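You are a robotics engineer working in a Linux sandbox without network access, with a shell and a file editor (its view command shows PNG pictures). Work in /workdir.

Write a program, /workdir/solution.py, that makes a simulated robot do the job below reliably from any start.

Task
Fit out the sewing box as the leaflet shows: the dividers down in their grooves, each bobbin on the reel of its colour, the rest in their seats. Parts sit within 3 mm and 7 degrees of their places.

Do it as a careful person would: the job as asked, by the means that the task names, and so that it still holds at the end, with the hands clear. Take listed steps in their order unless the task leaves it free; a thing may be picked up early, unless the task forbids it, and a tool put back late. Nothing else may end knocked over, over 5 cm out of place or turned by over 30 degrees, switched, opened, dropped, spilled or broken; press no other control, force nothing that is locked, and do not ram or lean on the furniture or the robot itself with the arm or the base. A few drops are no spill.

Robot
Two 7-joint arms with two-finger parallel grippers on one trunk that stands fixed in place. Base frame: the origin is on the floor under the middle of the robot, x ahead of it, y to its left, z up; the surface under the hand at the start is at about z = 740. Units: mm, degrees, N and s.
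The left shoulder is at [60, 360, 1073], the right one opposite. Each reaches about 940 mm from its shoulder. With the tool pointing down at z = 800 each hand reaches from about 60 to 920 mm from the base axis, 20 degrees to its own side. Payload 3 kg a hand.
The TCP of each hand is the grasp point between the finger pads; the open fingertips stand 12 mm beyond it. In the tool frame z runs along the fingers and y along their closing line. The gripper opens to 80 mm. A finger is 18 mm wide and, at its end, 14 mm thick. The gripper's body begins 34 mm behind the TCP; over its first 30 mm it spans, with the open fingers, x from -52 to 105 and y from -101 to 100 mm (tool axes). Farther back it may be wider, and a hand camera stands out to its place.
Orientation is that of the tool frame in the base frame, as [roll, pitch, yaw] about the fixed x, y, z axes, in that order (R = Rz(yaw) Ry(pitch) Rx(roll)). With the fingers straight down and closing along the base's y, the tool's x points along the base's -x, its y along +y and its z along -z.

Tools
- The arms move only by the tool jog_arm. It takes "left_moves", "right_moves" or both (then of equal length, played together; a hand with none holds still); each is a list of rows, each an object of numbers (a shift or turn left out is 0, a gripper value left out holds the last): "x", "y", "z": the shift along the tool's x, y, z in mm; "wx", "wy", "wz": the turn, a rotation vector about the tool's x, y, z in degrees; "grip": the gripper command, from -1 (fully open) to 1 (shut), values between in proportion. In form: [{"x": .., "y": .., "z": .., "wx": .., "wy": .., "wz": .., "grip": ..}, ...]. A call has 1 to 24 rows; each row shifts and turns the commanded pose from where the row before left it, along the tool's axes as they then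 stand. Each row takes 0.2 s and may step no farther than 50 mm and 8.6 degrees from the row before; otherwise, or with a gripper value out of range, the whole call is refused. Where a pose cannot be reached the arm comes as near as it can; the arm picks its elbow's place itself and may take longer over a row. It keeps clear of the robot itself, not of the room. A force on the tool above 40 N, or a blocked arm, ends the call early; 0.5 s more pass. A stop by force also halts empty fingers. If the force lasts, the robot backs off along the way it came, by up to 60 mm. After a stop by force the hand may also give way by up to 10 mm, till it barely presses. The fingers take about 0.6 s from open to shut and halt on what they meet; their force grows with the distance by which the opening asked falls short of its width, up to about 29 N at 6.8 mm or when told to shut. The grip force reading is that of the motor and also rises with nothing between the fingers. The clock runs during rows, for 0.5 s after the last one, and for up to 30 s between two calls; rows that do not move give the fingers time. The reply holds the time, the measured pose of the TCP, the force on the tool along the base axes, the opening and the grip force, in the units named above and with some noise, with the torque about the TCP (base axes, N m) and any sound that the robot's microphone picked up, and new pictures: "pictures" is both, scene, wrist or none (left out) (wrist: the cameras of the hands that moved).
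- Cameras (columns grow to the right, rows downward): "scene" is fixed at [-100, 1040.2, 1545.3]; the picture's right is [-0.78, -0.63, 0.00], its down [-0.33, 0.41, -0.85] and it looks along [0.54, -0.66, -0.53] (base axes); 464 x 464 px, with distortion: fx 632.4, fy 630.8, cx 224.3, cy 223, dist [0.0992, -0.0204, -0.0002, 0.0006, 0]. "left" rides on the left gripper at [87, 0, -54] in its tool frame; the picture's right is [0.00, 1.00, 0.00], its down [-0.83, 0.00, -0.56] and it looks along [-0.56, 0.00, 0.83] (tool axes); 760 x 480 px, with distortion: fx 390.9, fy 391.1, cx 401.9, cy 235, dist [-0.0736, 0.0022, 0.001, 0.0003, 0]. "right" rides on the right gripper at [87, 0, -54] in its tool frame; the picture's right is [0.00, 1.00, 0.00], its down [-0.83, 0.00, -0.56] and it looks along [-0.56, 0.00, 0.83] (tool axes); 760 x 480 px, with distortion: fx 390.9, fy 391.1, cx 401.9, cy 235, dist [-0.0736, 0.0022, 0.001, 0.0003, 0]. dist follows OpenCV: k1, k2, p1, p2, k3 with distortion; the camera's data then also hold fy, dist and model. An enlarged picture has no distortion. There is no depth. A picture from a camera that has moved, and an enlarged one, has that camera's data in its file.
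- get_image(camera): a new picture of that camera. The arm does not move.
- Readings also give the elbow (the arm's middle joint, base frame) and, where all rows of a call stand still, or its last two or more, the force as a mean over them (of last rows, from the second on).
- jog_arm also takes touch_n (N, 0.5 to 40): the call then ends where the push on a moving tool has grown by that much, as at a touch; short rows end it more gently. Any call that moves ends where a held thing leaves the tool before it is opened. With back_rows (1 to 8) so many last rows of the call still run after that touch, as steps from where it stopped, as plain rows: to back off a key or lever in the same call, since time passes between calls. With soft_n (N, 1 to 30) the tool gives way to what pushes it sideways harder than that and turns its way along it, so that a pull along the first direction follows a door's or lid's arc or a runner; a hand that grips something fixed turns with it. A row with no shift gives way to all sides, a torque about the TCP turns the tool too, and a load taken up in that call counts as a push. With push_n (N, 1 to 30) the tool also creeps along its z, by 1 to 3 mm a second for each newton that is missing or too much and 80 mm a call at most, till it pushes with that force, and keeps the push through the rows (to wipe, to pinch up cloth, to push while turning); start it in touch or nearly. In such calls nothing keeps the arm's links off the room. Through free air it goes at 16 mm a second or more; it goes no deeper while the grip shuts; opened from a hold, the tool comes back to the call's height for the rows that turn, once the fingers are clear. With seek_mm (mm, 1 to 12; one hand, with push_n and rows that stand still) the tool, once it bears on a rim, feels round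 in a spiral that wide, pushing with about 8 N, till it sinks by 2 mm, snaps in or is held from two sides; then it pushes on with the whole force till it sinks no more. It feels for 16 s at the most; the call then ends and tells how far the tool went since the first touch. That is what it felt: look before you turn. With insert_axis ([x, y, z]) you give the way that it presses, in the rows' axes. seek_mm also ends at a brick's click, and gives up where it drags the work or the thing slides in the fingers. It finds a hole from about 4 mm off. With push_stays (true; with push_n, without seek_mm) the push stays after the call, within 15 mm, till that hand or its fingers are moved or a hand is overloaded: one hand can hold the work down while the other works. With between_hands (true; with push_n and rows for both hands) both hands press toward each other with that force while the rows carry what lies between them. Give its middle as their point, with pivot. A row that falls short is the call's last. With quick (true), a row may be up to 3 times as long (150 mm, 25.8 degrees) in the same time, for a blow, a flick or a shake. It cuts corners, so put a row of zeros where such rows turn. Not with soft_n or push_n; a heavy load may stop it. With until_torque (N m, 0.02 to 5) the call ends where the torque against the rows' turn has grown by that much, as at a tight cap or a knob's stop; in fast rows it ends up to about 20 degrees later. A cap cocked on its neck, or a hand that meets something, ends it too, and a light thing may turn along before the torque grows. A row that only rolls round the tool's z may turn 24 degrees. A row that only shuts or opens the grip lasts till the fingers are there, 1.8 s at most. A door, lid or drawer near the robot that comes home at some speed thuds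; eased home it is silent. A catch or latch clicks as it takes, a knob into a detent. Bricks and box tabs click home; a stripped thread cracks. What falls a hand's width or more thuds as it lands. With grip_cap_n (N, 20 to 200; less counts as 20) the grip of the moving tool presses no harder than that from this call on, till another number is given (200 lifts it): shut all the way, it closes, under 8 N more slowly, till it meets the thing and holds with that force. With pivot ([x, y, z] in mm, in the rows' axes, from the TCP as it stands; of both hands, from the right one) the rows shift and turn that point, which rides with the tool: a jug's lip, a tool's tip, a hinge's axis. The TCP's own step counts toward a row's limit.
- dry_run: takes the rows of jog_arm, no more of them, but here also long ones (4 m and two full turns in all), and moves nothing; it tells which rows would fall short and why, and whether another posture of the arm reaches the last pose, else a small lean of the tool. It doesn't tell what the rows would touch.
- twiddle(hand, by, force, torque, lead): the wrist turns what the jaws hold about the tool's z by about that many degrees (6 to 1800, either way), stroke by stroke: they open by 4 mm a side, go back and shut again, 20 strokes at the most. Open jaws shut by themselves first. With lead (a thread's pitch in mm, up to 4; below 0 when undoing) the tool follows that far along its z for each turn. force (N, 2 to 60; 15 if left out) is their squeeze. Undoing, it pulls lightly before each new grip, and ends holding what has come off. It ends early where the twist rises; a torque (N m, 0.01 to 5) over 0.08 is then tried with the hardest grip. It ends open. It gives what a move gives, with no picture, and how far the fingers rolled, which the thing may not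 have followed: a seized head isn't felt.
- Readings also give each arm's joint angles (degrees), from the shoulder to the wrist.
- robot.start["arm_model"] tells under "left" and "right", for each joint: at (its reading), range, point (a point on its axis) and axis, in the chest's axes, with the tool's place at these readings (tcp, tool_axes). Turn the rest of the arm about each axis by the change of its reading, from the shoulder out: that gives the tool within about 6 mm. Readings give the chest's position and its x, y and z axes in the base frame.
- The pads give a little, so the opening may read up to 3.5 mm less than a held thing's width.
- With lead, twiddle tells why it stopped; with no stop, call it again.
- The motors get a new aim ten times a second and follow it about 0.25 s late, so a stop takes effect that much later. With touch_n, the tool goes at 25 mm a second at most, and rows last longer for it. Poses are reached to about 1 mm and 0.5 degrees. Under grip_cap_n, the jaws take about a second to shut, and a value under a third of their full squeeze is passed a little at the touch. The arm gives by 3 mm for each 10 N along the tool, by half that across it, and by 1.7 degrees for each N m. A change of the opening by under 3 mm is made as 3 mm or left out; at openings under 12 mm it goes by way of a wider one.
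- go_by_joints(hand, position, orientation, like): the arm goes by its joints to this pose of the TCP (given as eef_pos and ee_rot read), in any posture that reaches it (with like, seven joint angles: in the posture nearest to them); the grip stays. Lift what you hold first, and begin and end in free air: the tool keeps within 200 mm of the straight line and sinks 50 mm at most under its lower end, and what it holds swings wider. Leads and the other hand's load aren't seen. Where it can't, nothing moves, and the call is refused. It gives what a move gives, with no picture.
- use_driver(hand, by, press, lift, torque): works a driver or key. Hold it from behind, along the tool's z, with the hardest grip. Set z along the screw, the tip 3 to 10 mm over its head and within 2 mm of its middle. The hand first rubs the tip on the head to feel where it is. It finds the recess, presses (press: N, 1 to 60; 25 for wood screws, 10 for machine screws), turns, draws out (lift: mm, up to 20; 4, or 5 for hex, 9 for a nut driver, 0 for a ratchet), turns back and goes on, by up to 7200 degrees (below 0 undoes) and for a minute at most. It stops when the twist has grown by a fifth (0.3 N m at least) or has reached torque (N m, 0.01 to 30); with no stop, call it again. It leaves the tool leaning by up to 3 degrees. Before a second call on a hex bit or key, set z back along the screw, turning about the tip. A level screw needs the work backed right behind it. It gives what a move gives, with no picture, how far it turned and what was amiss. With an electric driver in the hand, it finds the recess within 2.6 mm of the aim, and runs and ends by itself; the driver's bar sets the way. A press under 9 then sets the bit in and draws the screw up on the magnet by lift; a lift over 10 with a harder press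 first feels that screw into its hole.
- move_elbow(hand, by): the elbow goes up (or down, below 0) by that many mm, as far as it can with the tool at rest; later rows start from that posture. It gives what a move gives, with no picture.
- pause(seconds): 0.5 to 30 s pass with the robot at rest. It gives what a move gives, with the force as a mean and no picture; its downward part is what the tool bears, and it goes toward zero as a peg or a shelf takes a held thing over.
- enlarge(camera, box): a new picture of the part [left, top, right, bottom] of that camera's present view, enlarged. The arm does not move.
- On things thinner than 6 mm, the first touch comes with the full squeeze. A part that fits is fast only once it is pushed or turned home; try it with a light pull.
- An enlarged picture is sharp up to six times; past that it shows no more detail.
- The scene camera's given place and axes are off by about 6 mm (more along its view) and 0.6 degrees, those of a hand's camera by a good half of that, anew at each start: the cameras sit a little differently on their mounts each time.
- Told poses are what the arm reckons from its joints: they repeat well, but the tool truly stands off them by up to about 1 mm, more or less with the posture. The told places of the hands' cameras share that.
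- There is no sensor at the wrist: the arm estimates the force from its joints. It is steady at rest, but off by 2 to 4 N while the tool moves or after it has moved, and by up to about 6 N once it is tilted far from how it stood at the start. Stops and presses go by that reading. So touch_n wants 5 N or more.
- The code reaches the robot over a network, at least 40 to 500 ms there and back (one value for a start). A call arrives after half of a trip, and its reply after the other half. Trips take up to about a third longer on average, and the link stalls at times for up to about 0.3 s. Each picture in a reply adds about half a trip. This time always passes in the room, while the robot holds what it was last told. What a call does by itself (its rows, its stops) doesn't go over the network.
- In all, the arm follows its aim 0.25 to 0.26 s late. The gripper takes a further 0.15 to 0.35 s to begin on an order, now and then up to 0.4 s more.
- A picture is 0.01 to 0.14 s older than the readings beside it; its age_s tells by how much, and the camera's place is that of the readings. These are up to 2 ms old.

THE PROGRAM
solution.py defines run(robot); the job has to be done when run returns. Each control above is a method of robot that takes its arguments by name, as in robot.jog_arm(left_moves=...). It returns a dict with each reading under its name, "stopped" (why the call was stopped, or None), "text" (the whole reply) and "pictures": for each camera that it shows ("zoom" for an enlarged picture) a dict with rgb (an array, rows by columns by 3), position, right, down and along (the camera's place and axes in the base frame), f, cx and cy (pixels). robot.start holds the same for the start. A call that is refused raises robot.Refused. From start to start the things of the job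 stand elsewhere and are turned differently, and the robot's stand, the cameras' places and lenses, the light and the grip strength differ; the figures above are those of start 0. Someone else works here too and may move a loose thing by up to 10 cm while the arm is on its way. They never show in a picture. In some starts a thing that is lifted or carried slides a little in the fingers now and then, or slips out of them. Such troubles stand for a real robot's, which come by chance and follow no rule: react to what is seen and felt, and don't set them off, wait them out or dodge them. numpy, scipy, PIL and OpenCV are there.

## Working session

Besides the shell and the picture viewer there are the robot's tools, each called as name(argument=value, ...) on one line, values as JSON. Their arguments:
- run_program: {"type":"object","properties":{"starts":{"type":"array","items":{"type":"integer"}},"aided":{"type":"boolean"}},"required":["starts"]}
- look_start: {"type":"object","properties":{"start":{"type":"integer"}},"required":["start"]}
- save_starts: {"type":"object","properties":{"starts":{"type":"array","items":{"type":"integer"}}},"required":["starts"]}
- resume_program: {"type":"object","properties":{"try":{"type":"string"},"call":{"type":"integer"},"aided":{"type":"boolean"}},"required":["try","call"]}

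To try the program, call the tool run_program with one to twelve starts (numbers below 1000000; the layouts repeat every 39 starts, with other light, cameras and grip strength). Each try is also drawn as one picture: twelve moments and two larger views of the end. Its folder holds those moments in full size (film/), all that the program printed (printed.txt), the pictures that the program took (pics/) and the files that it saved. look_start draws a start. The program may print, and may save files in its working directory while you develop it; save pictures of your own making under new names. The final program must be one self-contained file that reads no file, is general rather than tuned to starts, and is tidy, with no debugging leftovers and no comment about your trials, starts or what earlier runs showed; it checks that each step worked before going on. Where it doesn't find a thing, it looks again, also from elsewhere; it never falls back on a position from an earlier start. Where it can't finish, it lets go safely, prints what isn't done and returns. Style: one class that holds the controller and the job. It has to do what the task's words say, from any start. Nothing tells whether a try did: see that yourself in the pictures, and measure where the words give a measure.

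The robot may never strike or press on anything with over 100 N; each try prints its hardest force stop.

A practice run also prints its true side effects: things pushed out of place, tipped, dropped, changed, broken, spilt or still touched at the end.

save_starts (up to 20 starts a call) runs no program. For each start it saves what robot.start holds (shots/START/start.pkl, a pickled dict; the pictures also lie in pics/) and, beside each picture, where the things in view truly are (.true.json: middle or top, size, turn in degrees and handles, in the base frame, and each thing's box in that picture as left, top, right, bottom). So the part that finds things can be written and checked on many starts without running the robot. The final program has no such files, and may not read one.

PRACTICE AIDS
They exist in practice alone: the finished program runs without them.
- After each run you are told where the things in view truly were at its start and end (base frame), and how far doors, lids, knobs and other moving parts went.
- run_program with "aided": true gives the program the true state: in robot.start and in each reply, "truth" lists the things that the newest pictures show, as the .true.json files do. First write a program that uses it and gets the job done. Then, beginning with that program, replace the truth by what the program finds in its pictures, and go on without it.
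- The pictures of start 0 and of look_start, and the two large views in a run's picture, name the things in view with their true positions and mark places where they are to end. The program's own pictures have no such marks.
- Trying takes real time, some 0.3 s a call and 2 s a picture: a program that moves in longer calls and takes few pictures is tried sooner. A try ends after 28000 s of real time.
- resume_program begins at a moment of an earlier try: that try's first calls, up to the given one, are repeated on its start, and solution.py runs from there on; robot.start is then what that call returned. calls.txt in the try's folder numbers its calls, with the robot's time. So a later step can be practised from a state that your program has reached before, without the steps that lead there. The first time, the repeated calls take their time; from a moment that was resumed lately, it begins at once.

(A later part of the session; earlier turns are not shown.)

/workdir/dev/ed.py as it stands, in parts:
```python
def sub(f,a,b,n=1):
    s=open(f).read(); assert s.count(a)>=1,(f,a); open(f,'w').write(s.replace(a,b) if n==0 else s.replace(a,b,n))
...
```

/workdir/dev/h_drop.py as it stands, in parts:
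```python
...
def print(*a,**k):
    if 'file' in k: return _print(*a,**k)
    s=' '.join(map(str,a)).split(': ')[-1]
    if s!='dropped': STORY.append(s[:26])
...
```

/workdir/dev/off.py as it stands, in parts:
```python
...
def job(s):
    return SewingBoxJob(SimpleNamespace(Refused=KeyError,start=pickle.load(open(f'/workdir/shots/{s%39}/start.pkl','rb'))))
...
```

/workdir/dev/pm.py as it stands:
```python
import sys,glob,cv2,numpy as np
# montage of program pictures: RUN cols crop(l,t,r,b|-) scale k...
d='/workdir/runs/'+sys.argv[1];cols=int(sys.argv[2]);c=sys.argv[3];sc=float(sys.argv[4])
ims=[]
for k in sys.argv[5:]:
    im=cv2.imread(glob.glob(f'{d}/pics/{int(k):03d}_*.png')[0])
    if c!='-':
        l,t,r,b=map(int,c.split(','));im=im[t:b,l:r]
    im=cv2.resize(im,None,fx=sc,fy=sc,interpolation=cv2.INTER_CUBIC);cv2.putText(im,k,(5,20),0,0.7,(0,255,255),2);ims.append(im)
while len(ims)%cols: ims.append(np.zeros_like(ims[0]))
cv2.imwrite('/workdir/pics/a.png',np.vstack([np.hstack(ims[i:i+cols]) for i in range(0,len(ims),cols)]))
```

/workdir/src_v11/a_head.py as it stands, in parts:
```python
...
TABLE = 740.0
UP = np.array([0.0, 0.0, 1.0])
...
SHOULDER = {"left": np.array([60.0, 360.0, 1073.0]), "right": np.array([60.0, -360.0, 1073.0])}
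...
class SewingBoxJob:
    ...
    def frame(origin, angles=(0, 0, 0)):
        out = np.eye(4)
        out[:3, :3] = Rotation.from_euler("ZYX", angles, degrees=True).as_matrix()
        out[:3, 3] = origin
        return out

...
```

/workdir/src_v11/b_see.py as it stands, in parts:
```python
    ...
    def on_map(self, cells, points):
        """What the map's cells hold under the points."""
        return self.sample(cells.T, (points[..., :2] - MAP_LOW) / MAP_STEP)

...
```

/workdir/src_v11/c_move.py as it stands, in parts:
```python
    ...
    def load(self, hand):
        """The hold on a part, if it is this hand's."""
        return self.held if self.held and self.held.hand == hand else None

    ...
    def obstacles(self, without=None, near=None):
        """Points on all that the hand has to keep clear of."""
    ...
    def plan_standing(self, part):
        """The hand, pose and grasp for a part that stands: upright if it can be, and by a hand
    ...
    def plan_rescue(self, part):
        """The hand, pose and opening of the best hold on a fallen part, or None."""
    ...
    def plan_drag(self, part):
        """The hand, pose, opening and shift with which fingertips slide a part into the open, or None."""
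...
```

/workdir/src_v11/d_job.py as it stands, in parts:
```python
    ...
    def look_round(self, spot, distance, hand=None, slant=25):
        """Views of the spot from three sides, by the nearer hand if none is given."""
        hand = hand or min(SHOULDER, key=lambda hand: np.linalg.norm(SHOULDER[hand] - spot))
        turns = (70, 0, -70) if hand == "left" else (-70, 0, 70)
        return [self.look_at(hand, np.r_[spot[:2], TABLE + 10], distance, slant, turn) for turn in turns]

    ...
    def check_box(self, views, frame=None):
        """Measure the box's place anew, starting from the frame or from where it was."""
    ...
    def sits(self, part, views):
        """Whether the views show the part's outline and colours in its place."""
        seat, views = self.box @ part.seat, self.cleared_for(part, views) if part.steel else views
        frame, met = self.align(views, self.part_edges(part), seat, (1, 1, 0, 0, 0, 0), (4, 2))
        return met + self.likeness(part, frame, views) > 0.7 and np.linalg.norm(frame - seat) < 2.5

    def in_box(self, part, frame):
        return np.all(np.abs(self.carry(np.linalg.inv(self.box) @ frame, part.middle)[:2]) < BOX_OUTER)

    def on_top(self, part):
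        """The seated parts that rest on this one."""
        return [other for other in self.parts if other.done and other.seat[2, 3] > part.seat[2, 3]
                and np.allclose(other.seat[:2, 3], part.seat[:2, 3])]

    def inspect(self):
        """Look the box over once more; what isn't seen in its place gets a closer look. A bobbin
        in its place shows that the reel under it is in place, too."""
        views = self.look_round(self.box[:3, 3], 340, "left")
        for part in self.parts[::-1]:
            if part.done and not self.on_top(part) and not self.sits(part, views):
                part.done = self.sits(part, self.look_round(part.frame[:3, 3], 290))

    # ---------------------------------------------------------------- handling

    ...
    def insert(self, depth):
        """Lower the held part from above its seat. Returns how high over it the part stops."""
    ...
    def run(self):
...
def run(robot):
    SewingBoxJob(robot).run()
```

View /workdir/pics/a.png

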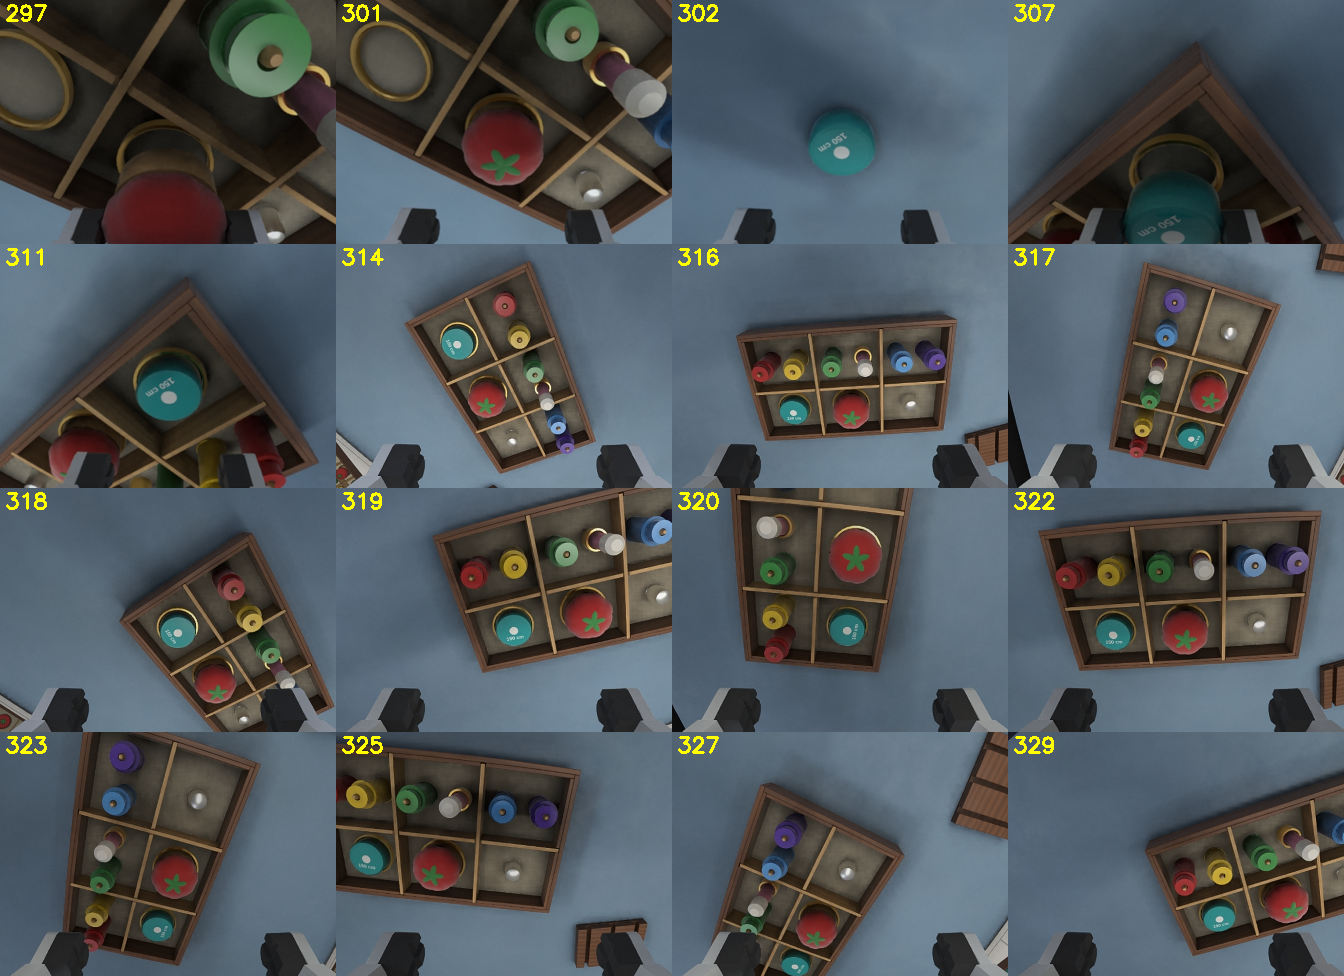

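```bash
cd /workdir; sed -n 58,85p runs/048_start3037/calls.txt | tr '\n' ';'; echo; ls runs/048_start3037/pics/*.png | xargs -n1 basename | sed -n 24,48p | tr '\n' ' '; cat dev/build.py; ls dev
```

```text
58 199.5 s jog_arm;59 202.4 s jog_arm;60 205.9 s jog_arm;61 207.2 s jog_arm;62 208.3 s jog_arm;63 211.9 s jog_arm;64 214.6 s jog_arm;65 218.9 s jog_arm;66 221.6 s jog_arm;67 222.9 s jog_arm;68 228.5 s jog_arm;69 233.4 s jog_arm;70 236.7 s jog_arm;71 238.4 s jog_arm;72 239.5 s jog_arm;73 240.8 s jog_arm;74 244.5 s jog_arm;75 245.9 s jog_arm;76 252.1 s jog_arm;77 253.5 s jog_arm;78 254.8 s jog_arm;79 258.3 s jog_arm;80 259.6 s jog_arm;81 260.9 s jog_arm;82 262.6 s jog_arm;83 269.0 s jog_arm;84 272.3 s jog_arm;85 276.2 s jog_arm;
062_left.png 066_left.png 079_left.png 080_left.png 086_left.png 090_left.png 100_left.png 103_left.png 111_left.png 112_left.png 114_left.png 115_left.png 116_left.png 117_left.png 119_left.png 120_left.png 122_left.png 125_left.png 126_left.png 127_left.png 128_left.png 129_left.png 131_left.png 132_left.png 133_left.png import sys,glob
s=''.join(open(f).read() for f in sorted(glob.glob('/workdir/src/*.py')))
if 'final' not in sys.argv:
    s+=open('/workdir/dev/debug.py').read().replace('#HOOK',''.join(open(a).read() for a in sys.argv[1:]))
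compile(s,'s','exec');open('/workdir/solution.py','w').write(s);print(len(s.split('\n')),'lines')
D.pkl
X.pkl
b_old.py
build.py
c1.py
cal.py
col.py
debug.py
ed.py
fing.py
fv.py
geo.py
h_deep.py
h_drop.py
h_stat.py
h_views.py
head.py
ins.py
lastviews.py
lg.sh
lint.py
m.py
mkset.py
mont.py
motion.py
off.py
par.sh
pm.py
prof.py
set.pkl
ss.py
st.py
t1.py
t10.py
t11.py
t12.py
t13.py
t14.py
t15.py
t16.py
t17.py
t18.py
t19.py
t2.py
t20.py
t21.py
t22.py
t23.py
t24.py
t25.py
t26.py
t27.py
t28.py
t29.py
t3.py
t30.py
t31.py
t32.py
t33.py
t34.py
t35.py
t36.py
t37.py
t38.py
t39.py
t4.py
t40.py
t41.py
t42.py
t43.py
t44.pkl
t44.py
t45.py
t46.py
t47.py
t5.py
t50.py
t51.py
t52.py
t53.py
t54.py
t55.py
t56.py
t57.py
t58.py
t59.py
t6.py
t60.py
t61.py
t62.py
t7.py
t8.py
t9.py
vis.py
```

View /workdir/runs/048_start3037/film.png

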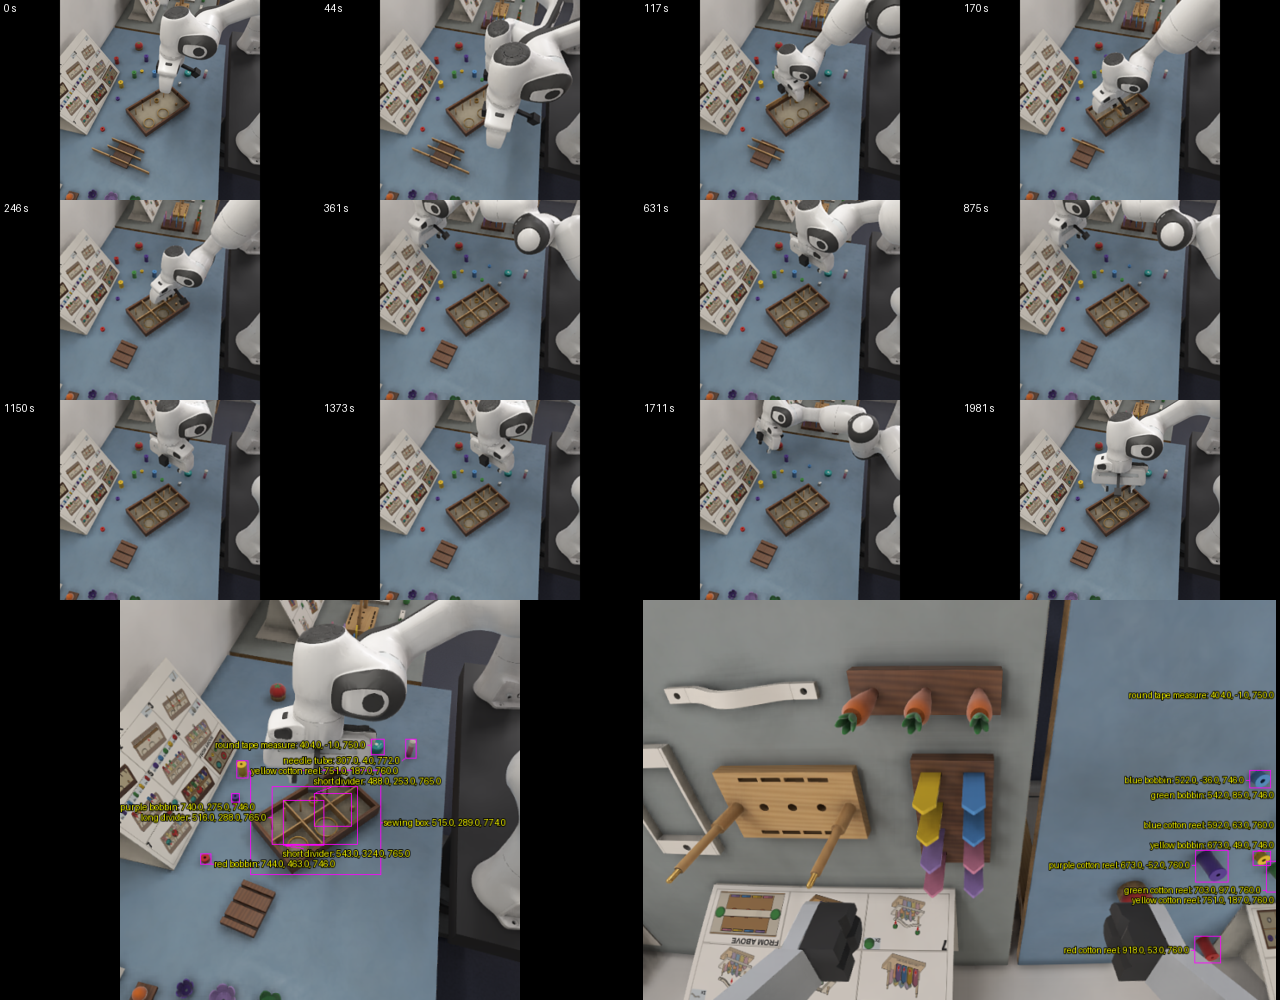

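```bash
cd /workdir; python3 dev/pm.py 048_start3037 3 - 0.6 112 117 119 120 122 125; python3 - <<'EOF'
import json
for k in (112,114,117,119,120,122,125):
    print(k, json.load(open(f'/workdir/runs/048_start3037/pics/{k:03d}_left.json')).get('position'))
EOF
cat dev/debug.py; cat dev/ed.py; sed -n 1,40p dev/off.py
```

```text
112 [365.4, 312.1, 1076.7]
114 [485.4, 436.7, 1076.5]
117 [787.2, 177.8, 1058.9]
119 [729.6, -6.7, 962.0]
120 [713.6, 124.8, 962.4]
122 [810.1, 214.6, 1022.8]
125 [440.2, 156.2, 1077.0]


# ======================= debug wrapper (not part of the final program)
import pickle, time, traceback
np.set_printoptions(precision=2, suppress=True, linewidth=200)
class Rec:
    def __init__(s, r): s.r=r; s.start=r.start; s.Refused=r.Refused; s.n=0; s.job=None; s.t=0
    def __getattr__(s, name):
        def call(**k):
            o=getattr(s.r,name)(**k); s.n+=1; s.t=o.get('time',s.t)
            h='left' if 'left_moves' in k or k.get('hand')=='left' else 'right'
            opt={a:b for a,b in k.items() if not a.endswith('moves') and a!='pictures'}
            if name=='go_by_joints': say('by joints',h,o[h+'_joint angles'])
            if h+'_width' in o:
                extra=[l for l in o['text'].split('\n') if not l.startswith(('left','right','time','chest','stopped','stops so far','hardest press'))]
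                stop=(o['stopped'] or '').replace('the force on the tool changed by as much as was asked; the commanded pose now lies on the row\'s line, as far along as the tool got','touch').replace('stopped in ','')
                log.write(f"#{s.n} t{s.t} {h[0]} n{len(k.get(h+'_moves',[]))} {opt or ''} p{o[h+'_eef_pos']} r{o[h+'_ee_rot']} F{o[h+'_force']} T{o[h+'_wrist_torque']} w{o[h+'_width']} {stop} {extra or ''}\n")
                if extra or stop and not stop.endswith('touch'): say('  !',stop[:60],extra or '')
            if o.get('pictures') or 'truth' in o: s.truth=o.get('truth')
            return o
        return call
log=open('log.txt','w',buffering=1)
def say(*a):
    print(f'#{R.n}',*a); print('   ',*a,file=log)
def note(*a): print('   ',*a,file=log)
def six(f): return np.r_[f[:3,3],Rotation.from_matrix(f[:3,:3]).as_rotvec(degrees=True)]
def dif(a,b,ax=np.eye(3)): return np.r_[ax.T@(b-a)[:3,3],ax.T@Rotation.from_matrix(b[:3,:3]@a[:3,:3].T).as_rotvec(degrees=True)]
def state(j): return dict(aim=j.aim,mount=j.mount,told_mount=j.told_mount,table_colour=j.table_colour,box=j.box,held=j.held and (j.held.part.name,j.held.grasp),parts={p.name:(p.frame,p.done) for p in j.parts})
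def wrap(name,fn):
    if hasattr(SewingBoxJob,name):
        old=getattr(SewingBoxJob,name); setattr(SewingBoxJob,name,lambda j,*a,**k:fn(old,j,*a,**k))
def w_view(old,j,hand,pic):
    pickle.dump((hand,{**pic,'rgb':cv2.imencode('.png',pic['rgb'])[1]},{k:v for k,v in j.read.items() if k not in('pictures','arm_model')},state(j)),open(f'v{R.n:03d}.pkl','wb'))
    return old(j,hand,pic)
wrap('make_view',w_view)
def w_align(old,j,views,e,f,spread,reaches,axes=np.eye(3),**k):
    o=old(j,views,e,f,spread,reaches,axes,**k); print(f'      align {sys._getframe(2).f_code.co_name}',dif(f,o[0],axes),round(o[1],2),file=log); return o
import sys
ALIGN=SewingBoxJob.align;wrap('align',w_align)
def w_take(old,j,p,h,pose,o,**k):
    print('      take',p.name,h,pose,round(o,1),file=log); return old(j,p,h,pose,o,**k)
wrap('take',w_take)
def w_sits(old,j,p,v):
    o=old(j,p,v);s=j.box@p.seat;f,met=ALIGN(j,v,j.part_edges(p),s,(1,1,0,0,0,0),(4,2));who=sys._getframe(2).f_code.co_name
    print('      sits',p.name,o,len(v),who,'|',round(met,2),round(j.likeness(p,f,v),2),round(np.linalg.norm(f-s),2),file=log)
    if o==(who=='find_again'): say('sits',o,p.name,who)
    return o
wrap('sits',w_sits)
def truth_of(j,p,near):
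    key=p.name.replace('first ','').replace('second ','').split()
    c=[t for t in j.read.get('truth') or [] if all(k in t['name'] for k in key)]
    return min(c,key=lambda t:np.linalg.norm(t['centre']-near),default=None)
def w_again(old,j,p,a):
    try: return old(j,p,a)
    finally:
        if p.frame is not None:
            m=j.carry(p.frame,p.middle);t=truth_of(j,p,m);note('found',p.name,m.round(),'tilt',round(j.tilt(p.frame)),*(['true',t['centre'],t['tilt']] if t else []))
wrap('find_again',w_again)
def w_held(old,j,v):
    p=j.held.part;f=v.tool@j.held.grasp;mid=j.carry(f,p.middle);t=truth_of(j,p,mid)
    if t:
        d=v.tool[:3,:3].T@(t['centre']-mid)
        print('      true',d,t['tilt'],file=log)
        if np.linalg.norm(d)>2.5 or 1<t['tilt']<179: say('SLID',p.name,d.round(1),t['tilt'])
    g=j.held.grasp.copy();old(j,v);print('      fit',dif(g,j.held.grasp),file=log)
wrap('check_held',w_held)
def w_fit(old,j,p,*a):
    pickle.dump((state(j),j.table,j.room,j.clutter),open(f's{R.n:03d}.pkl','wb'))
    print('=====',p.name,R.n,file=log); t=R.t; o=old(j,p,*a); o or say(p.name,o,round(R.t-t),'s'); return o
wrap('fit',w_fit)
def w_say(n):
    def f(old,j,*a,**k): say(n); return old(j,*a,**k)
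    wrap(n,f)
for n in('set_down','pass_over','drag','take_out'): w_say(n)
def w_box(old,j,h):
    b=j.box.copy();o=old(j,h);d=dif(b,j.box)
    if np.linalg.norm(d)>2: say('box moved',d[[0,1,5]].round())
    return o
wrap('find_box_again',w_box)
def w_ins(old,j,*a,**k):
    s=j.box@j.held.part.seat; b=j.box[:3,:3]; e0=dif(s,j.held_frame(),b); o=old(j,*a,**k)
    print('      insert',round(o,1),'from',e0,'to',dif(s,j.held_frame(),b),file=log)
    if abs(o)>2: say('insert stopped at',round(o,1))
    return o
wrap('insert',w_ins)
def w_press(old,j,p,h):
    o=old(j,p,h);print('      pressed',o,round(j.measured(h)[2]-p.frame[2,3]-38,1),file=log);o or say('not down');return o
wrap('press_home',w_press)
def w_sq(old,j):
    g=j.held.grasp.copy();old(j);print('      squared',dif(g,j.held.grasp)[2].round(1),file=log)
wrap('square_up',w_sq)
def w_survey(old,j):
    if RESUME:
        st,j.table,j.room,j.clutter=pickle.loads(RESUME); restore(j,st); return
    old(j); say('survey',six(j.box),[p.name for p in j.parts if p.frame is None])
def restore(j,st):
    for k in('aim','mount','told_mount','table_colour','box'): setattr(j,k,st[k])
    for p in j.parts: p.frame,p.done=st['parts'][p.name]
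wrap('survey',w_survey)
RESUME=None
#HOOK
def run(robot):
    global R
    R=Rec(robot); t=time.time()
    try: SewingBoxJob(R).run()
    except Exception: traceback.print_exc(file=sys.stdout)
    say('end',R.t,'cpu',round(time.process_time()))
def sub(f,a,b,n=1):
    s=open(f).read(); assert s.count(a)>=1,(f,a); open(f,'w').write(s.replace(a,b) if n==0 else s.replace(a,b,n))
def cut(f,a,b,new):
    s=open(f).read(); i=s.index(a); k=s.index(b,i) if b else len(s); open(f,'w').write(s[:i]+new+s[k:])
A,B,C,D=['/workdir/src/'+x for x in('a_head.py','b_see.py','c_move.py','d_job.py')]
G='/workdir/dev/debug.py'
import sys,glob,pickle,time,numpy as np,cv2
np.set_printoptions(precision=2,suppress=True,linewidth=200)
src=''.join(open(f).read() for f in sorted(glob.glob('/workdir/src/*.py')))
S={};exec(compile(src,'core','exec'),S);globals().update({k:v for k,v in S.items() if not k.startswith('__')})
allt=pickle.load(open('/workdir/allt.pkl','rb'))
def job(s):
    return SewingBoxJob(SimpleNamespace(Refused=KeyError,start=pickle.load(open(f'/workdir/shots/{s%39}/start.pkl','rb'))))
def view8(j,s,k):
    h,p,r=pickle.load(open(f'/workdir/runs/008_start{s}/p{k:02d}.pkl','rb'));j.read.update(r);return j.make_view(h,p)
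PAL=np.array([(90,120,150),(220,220,210),(200,160,100),(90,50,30),(230,30,30),(240,120,190),(110,40,200),(40,160,255),(0,190,170),(40,170,40),(250,230,0)],np.uint8)
from PIL import Image, ImageDraw
def loadv(run,k,j=None):
    h,p,r,st=pickle.load(open(f'/workdir/runs/{run}/v{k:03d}.pkl','rb'));p['rgb']=cv2.imdecode(p['rgb'],1)
    if j is None:
        j=job(0)
        for a in('aim','mount','told_mount','table_colour','box'): setattr(j,a,st[a])
        for q in j.parts: q.frame,q.done=st['parts'][q.name]
        j.P={q.name:q for q in j.parts}
        if st['held']: j.held=SimpleNamespace(part=j.P[st['held'][0]],grasp=st['held'][1])
        ss=sorted(glob.glob(f'/workdir/runs/{run}/s*.pkl'))
        ss=[s for s in ss if 'solution' not in s]
        if ss: _,j.table,j.room,j.clutter=pickle.load(open(ss[0],'rb'))
    j.read.update(r);v=j.make_view(h,p);v.rgb=p['rgb'];return j,v
def over(j,v,pts,size=500,centre=None,half=None,extra=()):
    """crop round the points, with them drawn"""
    u=j.project(v,pts)[j.visible(v,pts)]
    c=(u.min(0)+u.max(0))/2 if centre is None else np.array(centre,float);half=half or (u.max(0)-u.min(0)).max()/2+15
    k=size/2/half;A=np.array([[-k,0,size/2+k*c[0]],[0,-k,size/2+k*c[1]]]);im=cv2.warpAffine(v.rgb,A,(size,size),flags=cv2.INTER_CUBIC)
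    for P,col in((pts,(255,255,0)),*extra):
        for q in j.project(v,P)[j.visible(v,P)]@A[:,:2].T+A[:,2]: cv2.circle(im,(int(q[0]*16),int(q[1]*16)),20,col,-1,cv2.LINE_AA,4)
    return im
def sheet(ims,cols):
    ims=list(ims)+[ims[0]*0]*(-len(ims)%cols)
    Image.fromarray(np.vstack([np.hstack(ims[i:i+cols]) for i in range(0,len(ims),cols)])).save('/workdir/pics/a.png')
def epts(j,p,v,f): return j.carry(f,j.part_edges(p)(v,f,j.carry(np.linalg.inv(f),j.camera(v)[:3,3]))[:,:3])
def dif(a,b,ax=np.eye(3)): return np.r_[ax.T@(b-a)[:3,3],ax.T@Rotation.from_matrix(b[:3,:3]@a[:3,:3].T).as_rotvec(degrees=True)]
```

View /workdir/pics/a.png

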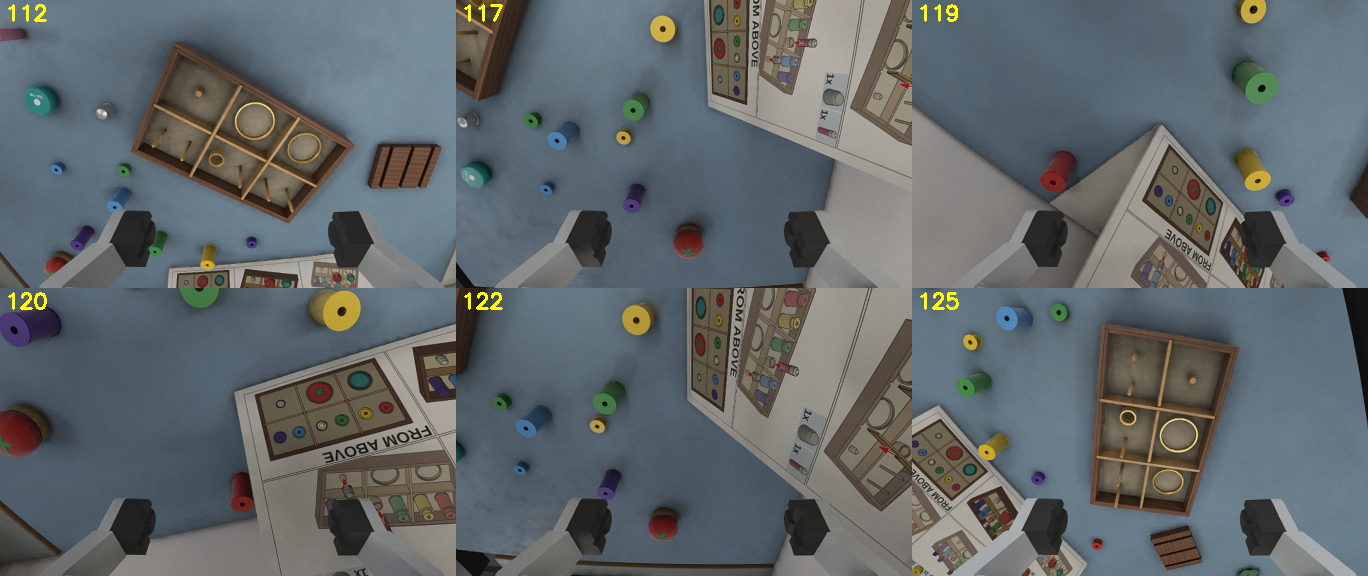

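```bash
cd /workdir; python3 dev/pm.py 048_start3037 2 - 0.8 103 111; sed -n 84,100p runs/048_start3037/calls.txt | tr '\n' ';'; echo; python3 - <<'EOF'
import pickle,numpy as np
allt=pickle.load(open('allt.pkl','rb'))
print(type(allt),len(allt)); k=list(allt)[0] if isinstance(allt,dict) else 0
t=allt[k]; print(type(t)); print(list(t.items())[:2] if isinstance(t,dict) else t[:2]); print(list(t) if isinstance(t,dict) else [x['name'] for x in t])
EOF
ls runs | cut -c1-3 | uniq -c | tr '\n' ' '; echo; ls runs/038* -d; ls runs/037* -d
```

```text
84 272.3 s jog_arm;85 276.2 s jog_arm;86 280.1 s jog_arm;87 286.7 s jog_arm;88 290.6 s jog_arm;89 294.5 s jog_arm;90 307.4 s jog_arm;91 311.3 s jog_arm;92 315.1 s jog_arm;93 340.6 s jog_arm;94 341.6 s jog_arm;95 345.4 s jog_arm;96 349.4 s jog_arm;97 356.5 s jog_arm;98 360.6 s jog_arm;99 364.7 s jog_arm;100 378.5 s jog_arm;
<class 'dict'> 39
<class 'dict'>
[('sewing box', {'name': 'sewing box', 'centre': [471.0, 194.0, 774.0], 'size': [280.0, 170.0, 68.0], 'yaw': -35.0, 'tilt': 0, 'foot_top_z': [740.0, 808.0], 'box': [642, -36, 820, 178]}), ('long divider', {'name': 'long divider', 'centre': [693.0, 483.0, 759.0], 'size': [269.0, 4.0, 26.0], 'yaw': 4.0, 'tilt': 0, 'foot_top_z': [746.0, 772.0]})]
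['sewing box', 'long divider', 'short divider[695.0, 447.0, 759.0]', 'short divider[698.0, 411.0, 759.0]', 'red cotton reel', 'red bobbin', 'yellow cotton reel', 'yellow bobbin', 'green cotton reel', 'green bobbin', 'blue cotton reel', 'blue bobbin', 'purple cotton reel', 'purple bobbin', 'needle tube', 'round tape measure']
      1 002       1 004       1 005       1 006       1 007      12 008       1 009       1 010       1 011       2 012       6 013      12 014       1 015      10 016       1 017       1 018       4 019       1 020       1 021       1 022       1 023       1 024       1 025       1 026       1 027       8 028       1 029       1 030       1 031       1 032       6 033       1 034       6 035       1 036      12 037      12 038       1 039      12 040       2 041       6 042       1 043       6 044       1 045      12 046      12 047      12 048 
runs/038_start1027
runs/038_start1067
runs/038_start624
runs/038_start664
runs/038_start704
runs/038_start744
runs/038_start784
runs/038_start825
runs/038_start865
runs/038_start906
runs/038_start946
runs/038_start986
runs/037_start122
runs/037_start168
runs/037_start216
runs/037_start256
runs/037_start296
runs/037_start336
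runs/037_start376
runs/037_start416
runs/037_start456
runs/037_start496
runs/037_start543
runs/037_start583
```

View /workdir/pics/a.png

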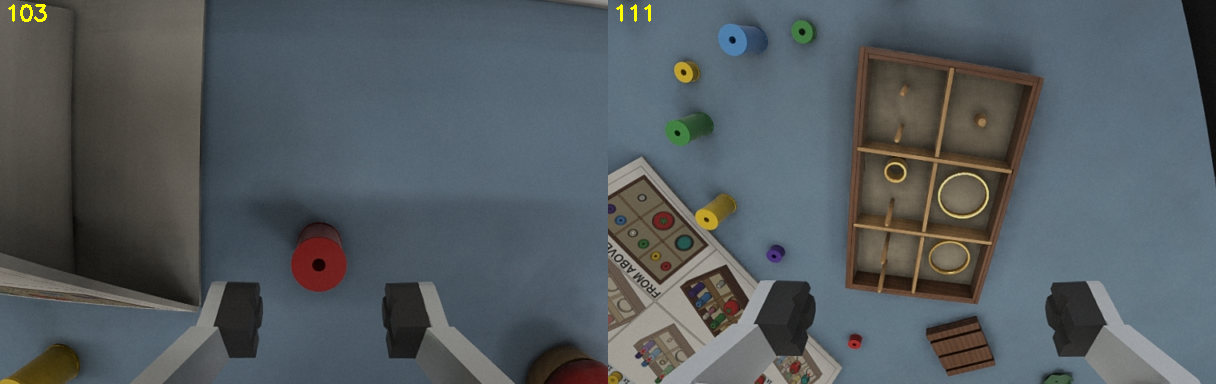

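```bash
cd /workdir; nproc; cat > dev/t63.py <<'EOF'
# offline: how often does a moved part end where the planner has no way?
import sys; sys.path.insert(0,'/workdir/dev')
from off import *
from multiprocessing import Pool
def load(run):
    f=sorted(glob.glob(run+'/s[0-9]*.pkl'))[0]
    st,table,room,clutter=pickle.load(open(f,'rb'))
    j=job(0)
    for a in('aim','mount','told_mount','table_colour','box'): setattr(j,a,st[a])
    for q in j.parts: q.frame,q.done=st['parts'][q.name]
    j.table,j.room,j.clutter=table,room,clutter
    return j
def one(run):
    j=load(run);rng=np.random.default_rng(abs(hash(run[-4:]))%1000 if 0 else int(run.split('start')[1]));out=[]
    for p in j.parts:
        if p.round and p.frame is not None:
            home=p.frame.copy()
            for k in range(N):
                a=rng.uniform(0,2*np.pi);d=rng.uniform(50,100)
                xy=home[:2,3]+d*np.array([np.cos(a),np.sin(a)])
                pt=np.r_[xy,TABLE]
                obs=j.obstacles(p)
                if not j.on_map(j.table,pt) or np.linalg.norm(obs[:,:2]-xy,axis=1).min()<p.width/2+10 or j.in_box(p,j.frame(pt)): continue
                p.frame=j.frame(pt)
                how='stand' if j.plan_standing(p) else 'rescue' if j.plan_rescue(p) else 'drag' if j.plan_drag(p) else 'none'
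                top=pt+UP*2*p.middle[2]
                out.append((run,p.name,xy,how,min(np.linalg.norm(top-s) for s in SHOULDER.values()),np.linalg.norm(obs[:,:2]-xy,axis=1).min()))
        p.frame=j.box@p.seat;p.done=True
    return out
if __name__=='__main__':
    N=int(sys.argv[1])
    runs=sorted(glob.glob('/workdir/runs/037_*')+glob.glob('/workdir/runs/038_*'))
    with Pool(4) as P: R=sum(P.map(one,runs,1),[])
    pickle.dump(R,open('/workdir/dev/t63.pkl','wb'))
    from collections import Counter
    print(len(R),Counter(r[3] for r in R))
    for r in R:
        if r[3]!='stand': print(r[0][-9:],r[1],r[2].round(),r[3],round(r[4]),round(r[5]))
EOF
export OMP_NUM_THREADS=1 OPENBLAS_NUM_THREADS=1; time timeout 560 python3 dev/t63.py 6
```

```text
2
1619 Counter({'stand': 1600, 'none': 16, 'rescue': 2, 'drag': 1})
_start122 blue bobbin [ 955. -105.] none 985 109
_start122 blue bobbin [954. -82.] none 990 125
_start168 yellow bobbin [912. -91.] none 950 24
_start336 yellow reel [ 956. -135.] none 969 38
_start376 tape measure [907. -69.] none 948 84
_start456 purple bobbin [917.   3.] none 982 80
_start456 purple bobbin [897.  35.] none 954 48
_start456 purple bobbin [869.  52.] drag 923 31
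_start543 green bobbin [ 932. -145.] none 954 51
_start543 green bobbin [ 958. -173.] none 972 78
start1067 blue reel [ 976. -184.] none 977 89
start1067 blue reel [949. -82.] none 976 67
start1067 blue reel [1011.  -96.] none 1030 81
start1067 blue reel [ 980. -169.] none 984 101
start1067 yellow bobbin [802.  51.] rescue 866 23
_start664 yellow bobbin [544. -24.] rescue 671 21
_start825 blue reel [ 984. -171.] none 988 89
_start825 blue reel [ 974. -177.] none 977 94
_start825 blue reel [ 977. -223.] none 972 126
real	6m40.388s
user	13m8.432s
sys	0m0.313s
```

```bash
cd /workdir; PYTHONPATH=dev python3 - <<'EOF'
from ed import *
sub(D,'''        views = self.look_round(self.box[:3, 3], 340, "left")
        for part in self.parts[::-1]:
            if part.done and not self.on_top(part) and not self.sits(part, views):
                part.done = self.sits(part, self.look_round(part.frame[:3, 3], 290))
''','''        views = self.look_round(self.box[:3, 3], 340, "left")
        self.check_box(views)
        for part in self.parts[::-1]:
            if part.done and not self.on_top(part) and not self.sits(part, views):
                part.done = self.sits(part, self.look_round(part.frame[:3, 3], 290, "left"))
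''')
EOF
python3 dev/build.py; diff -r src src_v11
```

```text
1864 lines
diff -r src/d_job.py src_v11/d_job.py
167d166
<         self.check_box(views)
170c169
<                 part.done = self.sits(part, self.look_round(part.frame[:3, 3], 290, "left"))
---
>                 part.done = self.sits(part, self.look_round(part.frame[:3, 3], 290))
```

run_program(starts=[3038], aided=true)

```text
start 3038: the program ran to its end; ended at 703 s after 256 calls; force stops 0; side effects: none; picture: runs/049_start3038/film.png
truly, at the start (base frame, mm): sewing box middle [484.0, 261.0, 774.0], turned 81.0 degrees; long divider middle [675.0, 521.0, 759.0], turned 3.0 degrees; short divider middle [676.0, 485.0, 759.0], turned 3.0 degrees; short divider middle [678.0, 449.0, 759.0], turned 3.0 degrees; red cotton reel middle [518.0, -245.0, 760.0], turned 120.0 degrees; red bobbin middle [620.0, 307.0, 746.0], turned -103.0 degrees; yellow cotton reel middle [343.0, 84.0, 760.0], turned -165.0 degrees; yellow bobbin middle [477.0, -92.0, 746.0], turned -121.0 degrees; green cotton reel middle [462.0, 31.0, 760.0], turned 44.0 degrees; green bobbin middle [422.0, -106.0, 746.0], turned 144.0 degrees; blue cotton reel middle [312.0, 161.0, 760.0], turned 67.0 degrees; blue bobbin middle [724.0, -114.0, 746.0], turned -101.0 degrees; purple cotton reel middle [627.0, 54.0, 760.0], turned 5.0 degrees; purple bobbin middle [534.0, 27.0, 746.0], turned -138.0 degrees; needle tube middle [620.0, -174.0, 772.0], turned 56.0 degrees; round tape measure middle [637.0, -42.0, 750.0], turned -23.0 degrees
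truly, at the end (base frame, mm): sewing box middle [483.0, 260.0, 774.0], turned 81.0 degrees; long divider middle [484.0, 260.0, 765.0], turned -99.0 degrees; short divider middle [476.0, 216.0, 765.0], turned -9.0 degrees; short divider middle [491.0, 304.0, 765.0], turned 171.0 degrees; red cotton reel middle [426.0, 159.0, 772.0], turned 170.0 degrees; red bobbin middle [427.0, 159.0, 798.0], turned -99.0 degrees; yellow cotton reel middle [432.0, 199.0, 772.0], turned 160.0 degrees; yellow bobbin middle [433.0, 200.0, 798.0], turned -96.0 degrees; green cotton reel middle [441.0, 246.0, 772.0], turned -2.0 degrees; green bobbin middle [441.0, 247.0, 798.0], turned 169.0 degrees; blue cotton reel middle [455.0, 334.0, 772.0], turned 172.0 degrees; blue bobbin middle [456.0, 334.0, 798.0], turned -51.0 degrees; purple cotton reel middle [462.0, 375.0, 772.0], turned 99.0 degrees; purple bobbin middle [462.0, 374.0, 798.0], turned -98.0 degrees; needle tube middle [447.0, 288.0, 784.0], turned 96.0 degrees; round tape measure middle [507.0, 168.0, 762.0], turned 77.0 degrees
#19 survey [483.38 261.51 739.44   0.     0.    80.68] []
#107 by joints left [-13.8, -29.7, -11.0, 150.9, -6.2, 58.5, -20.3]
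red bobbin: the fingers did not get hold of it
The box is fitted out.
#256 end 702.6 cpu 30
```

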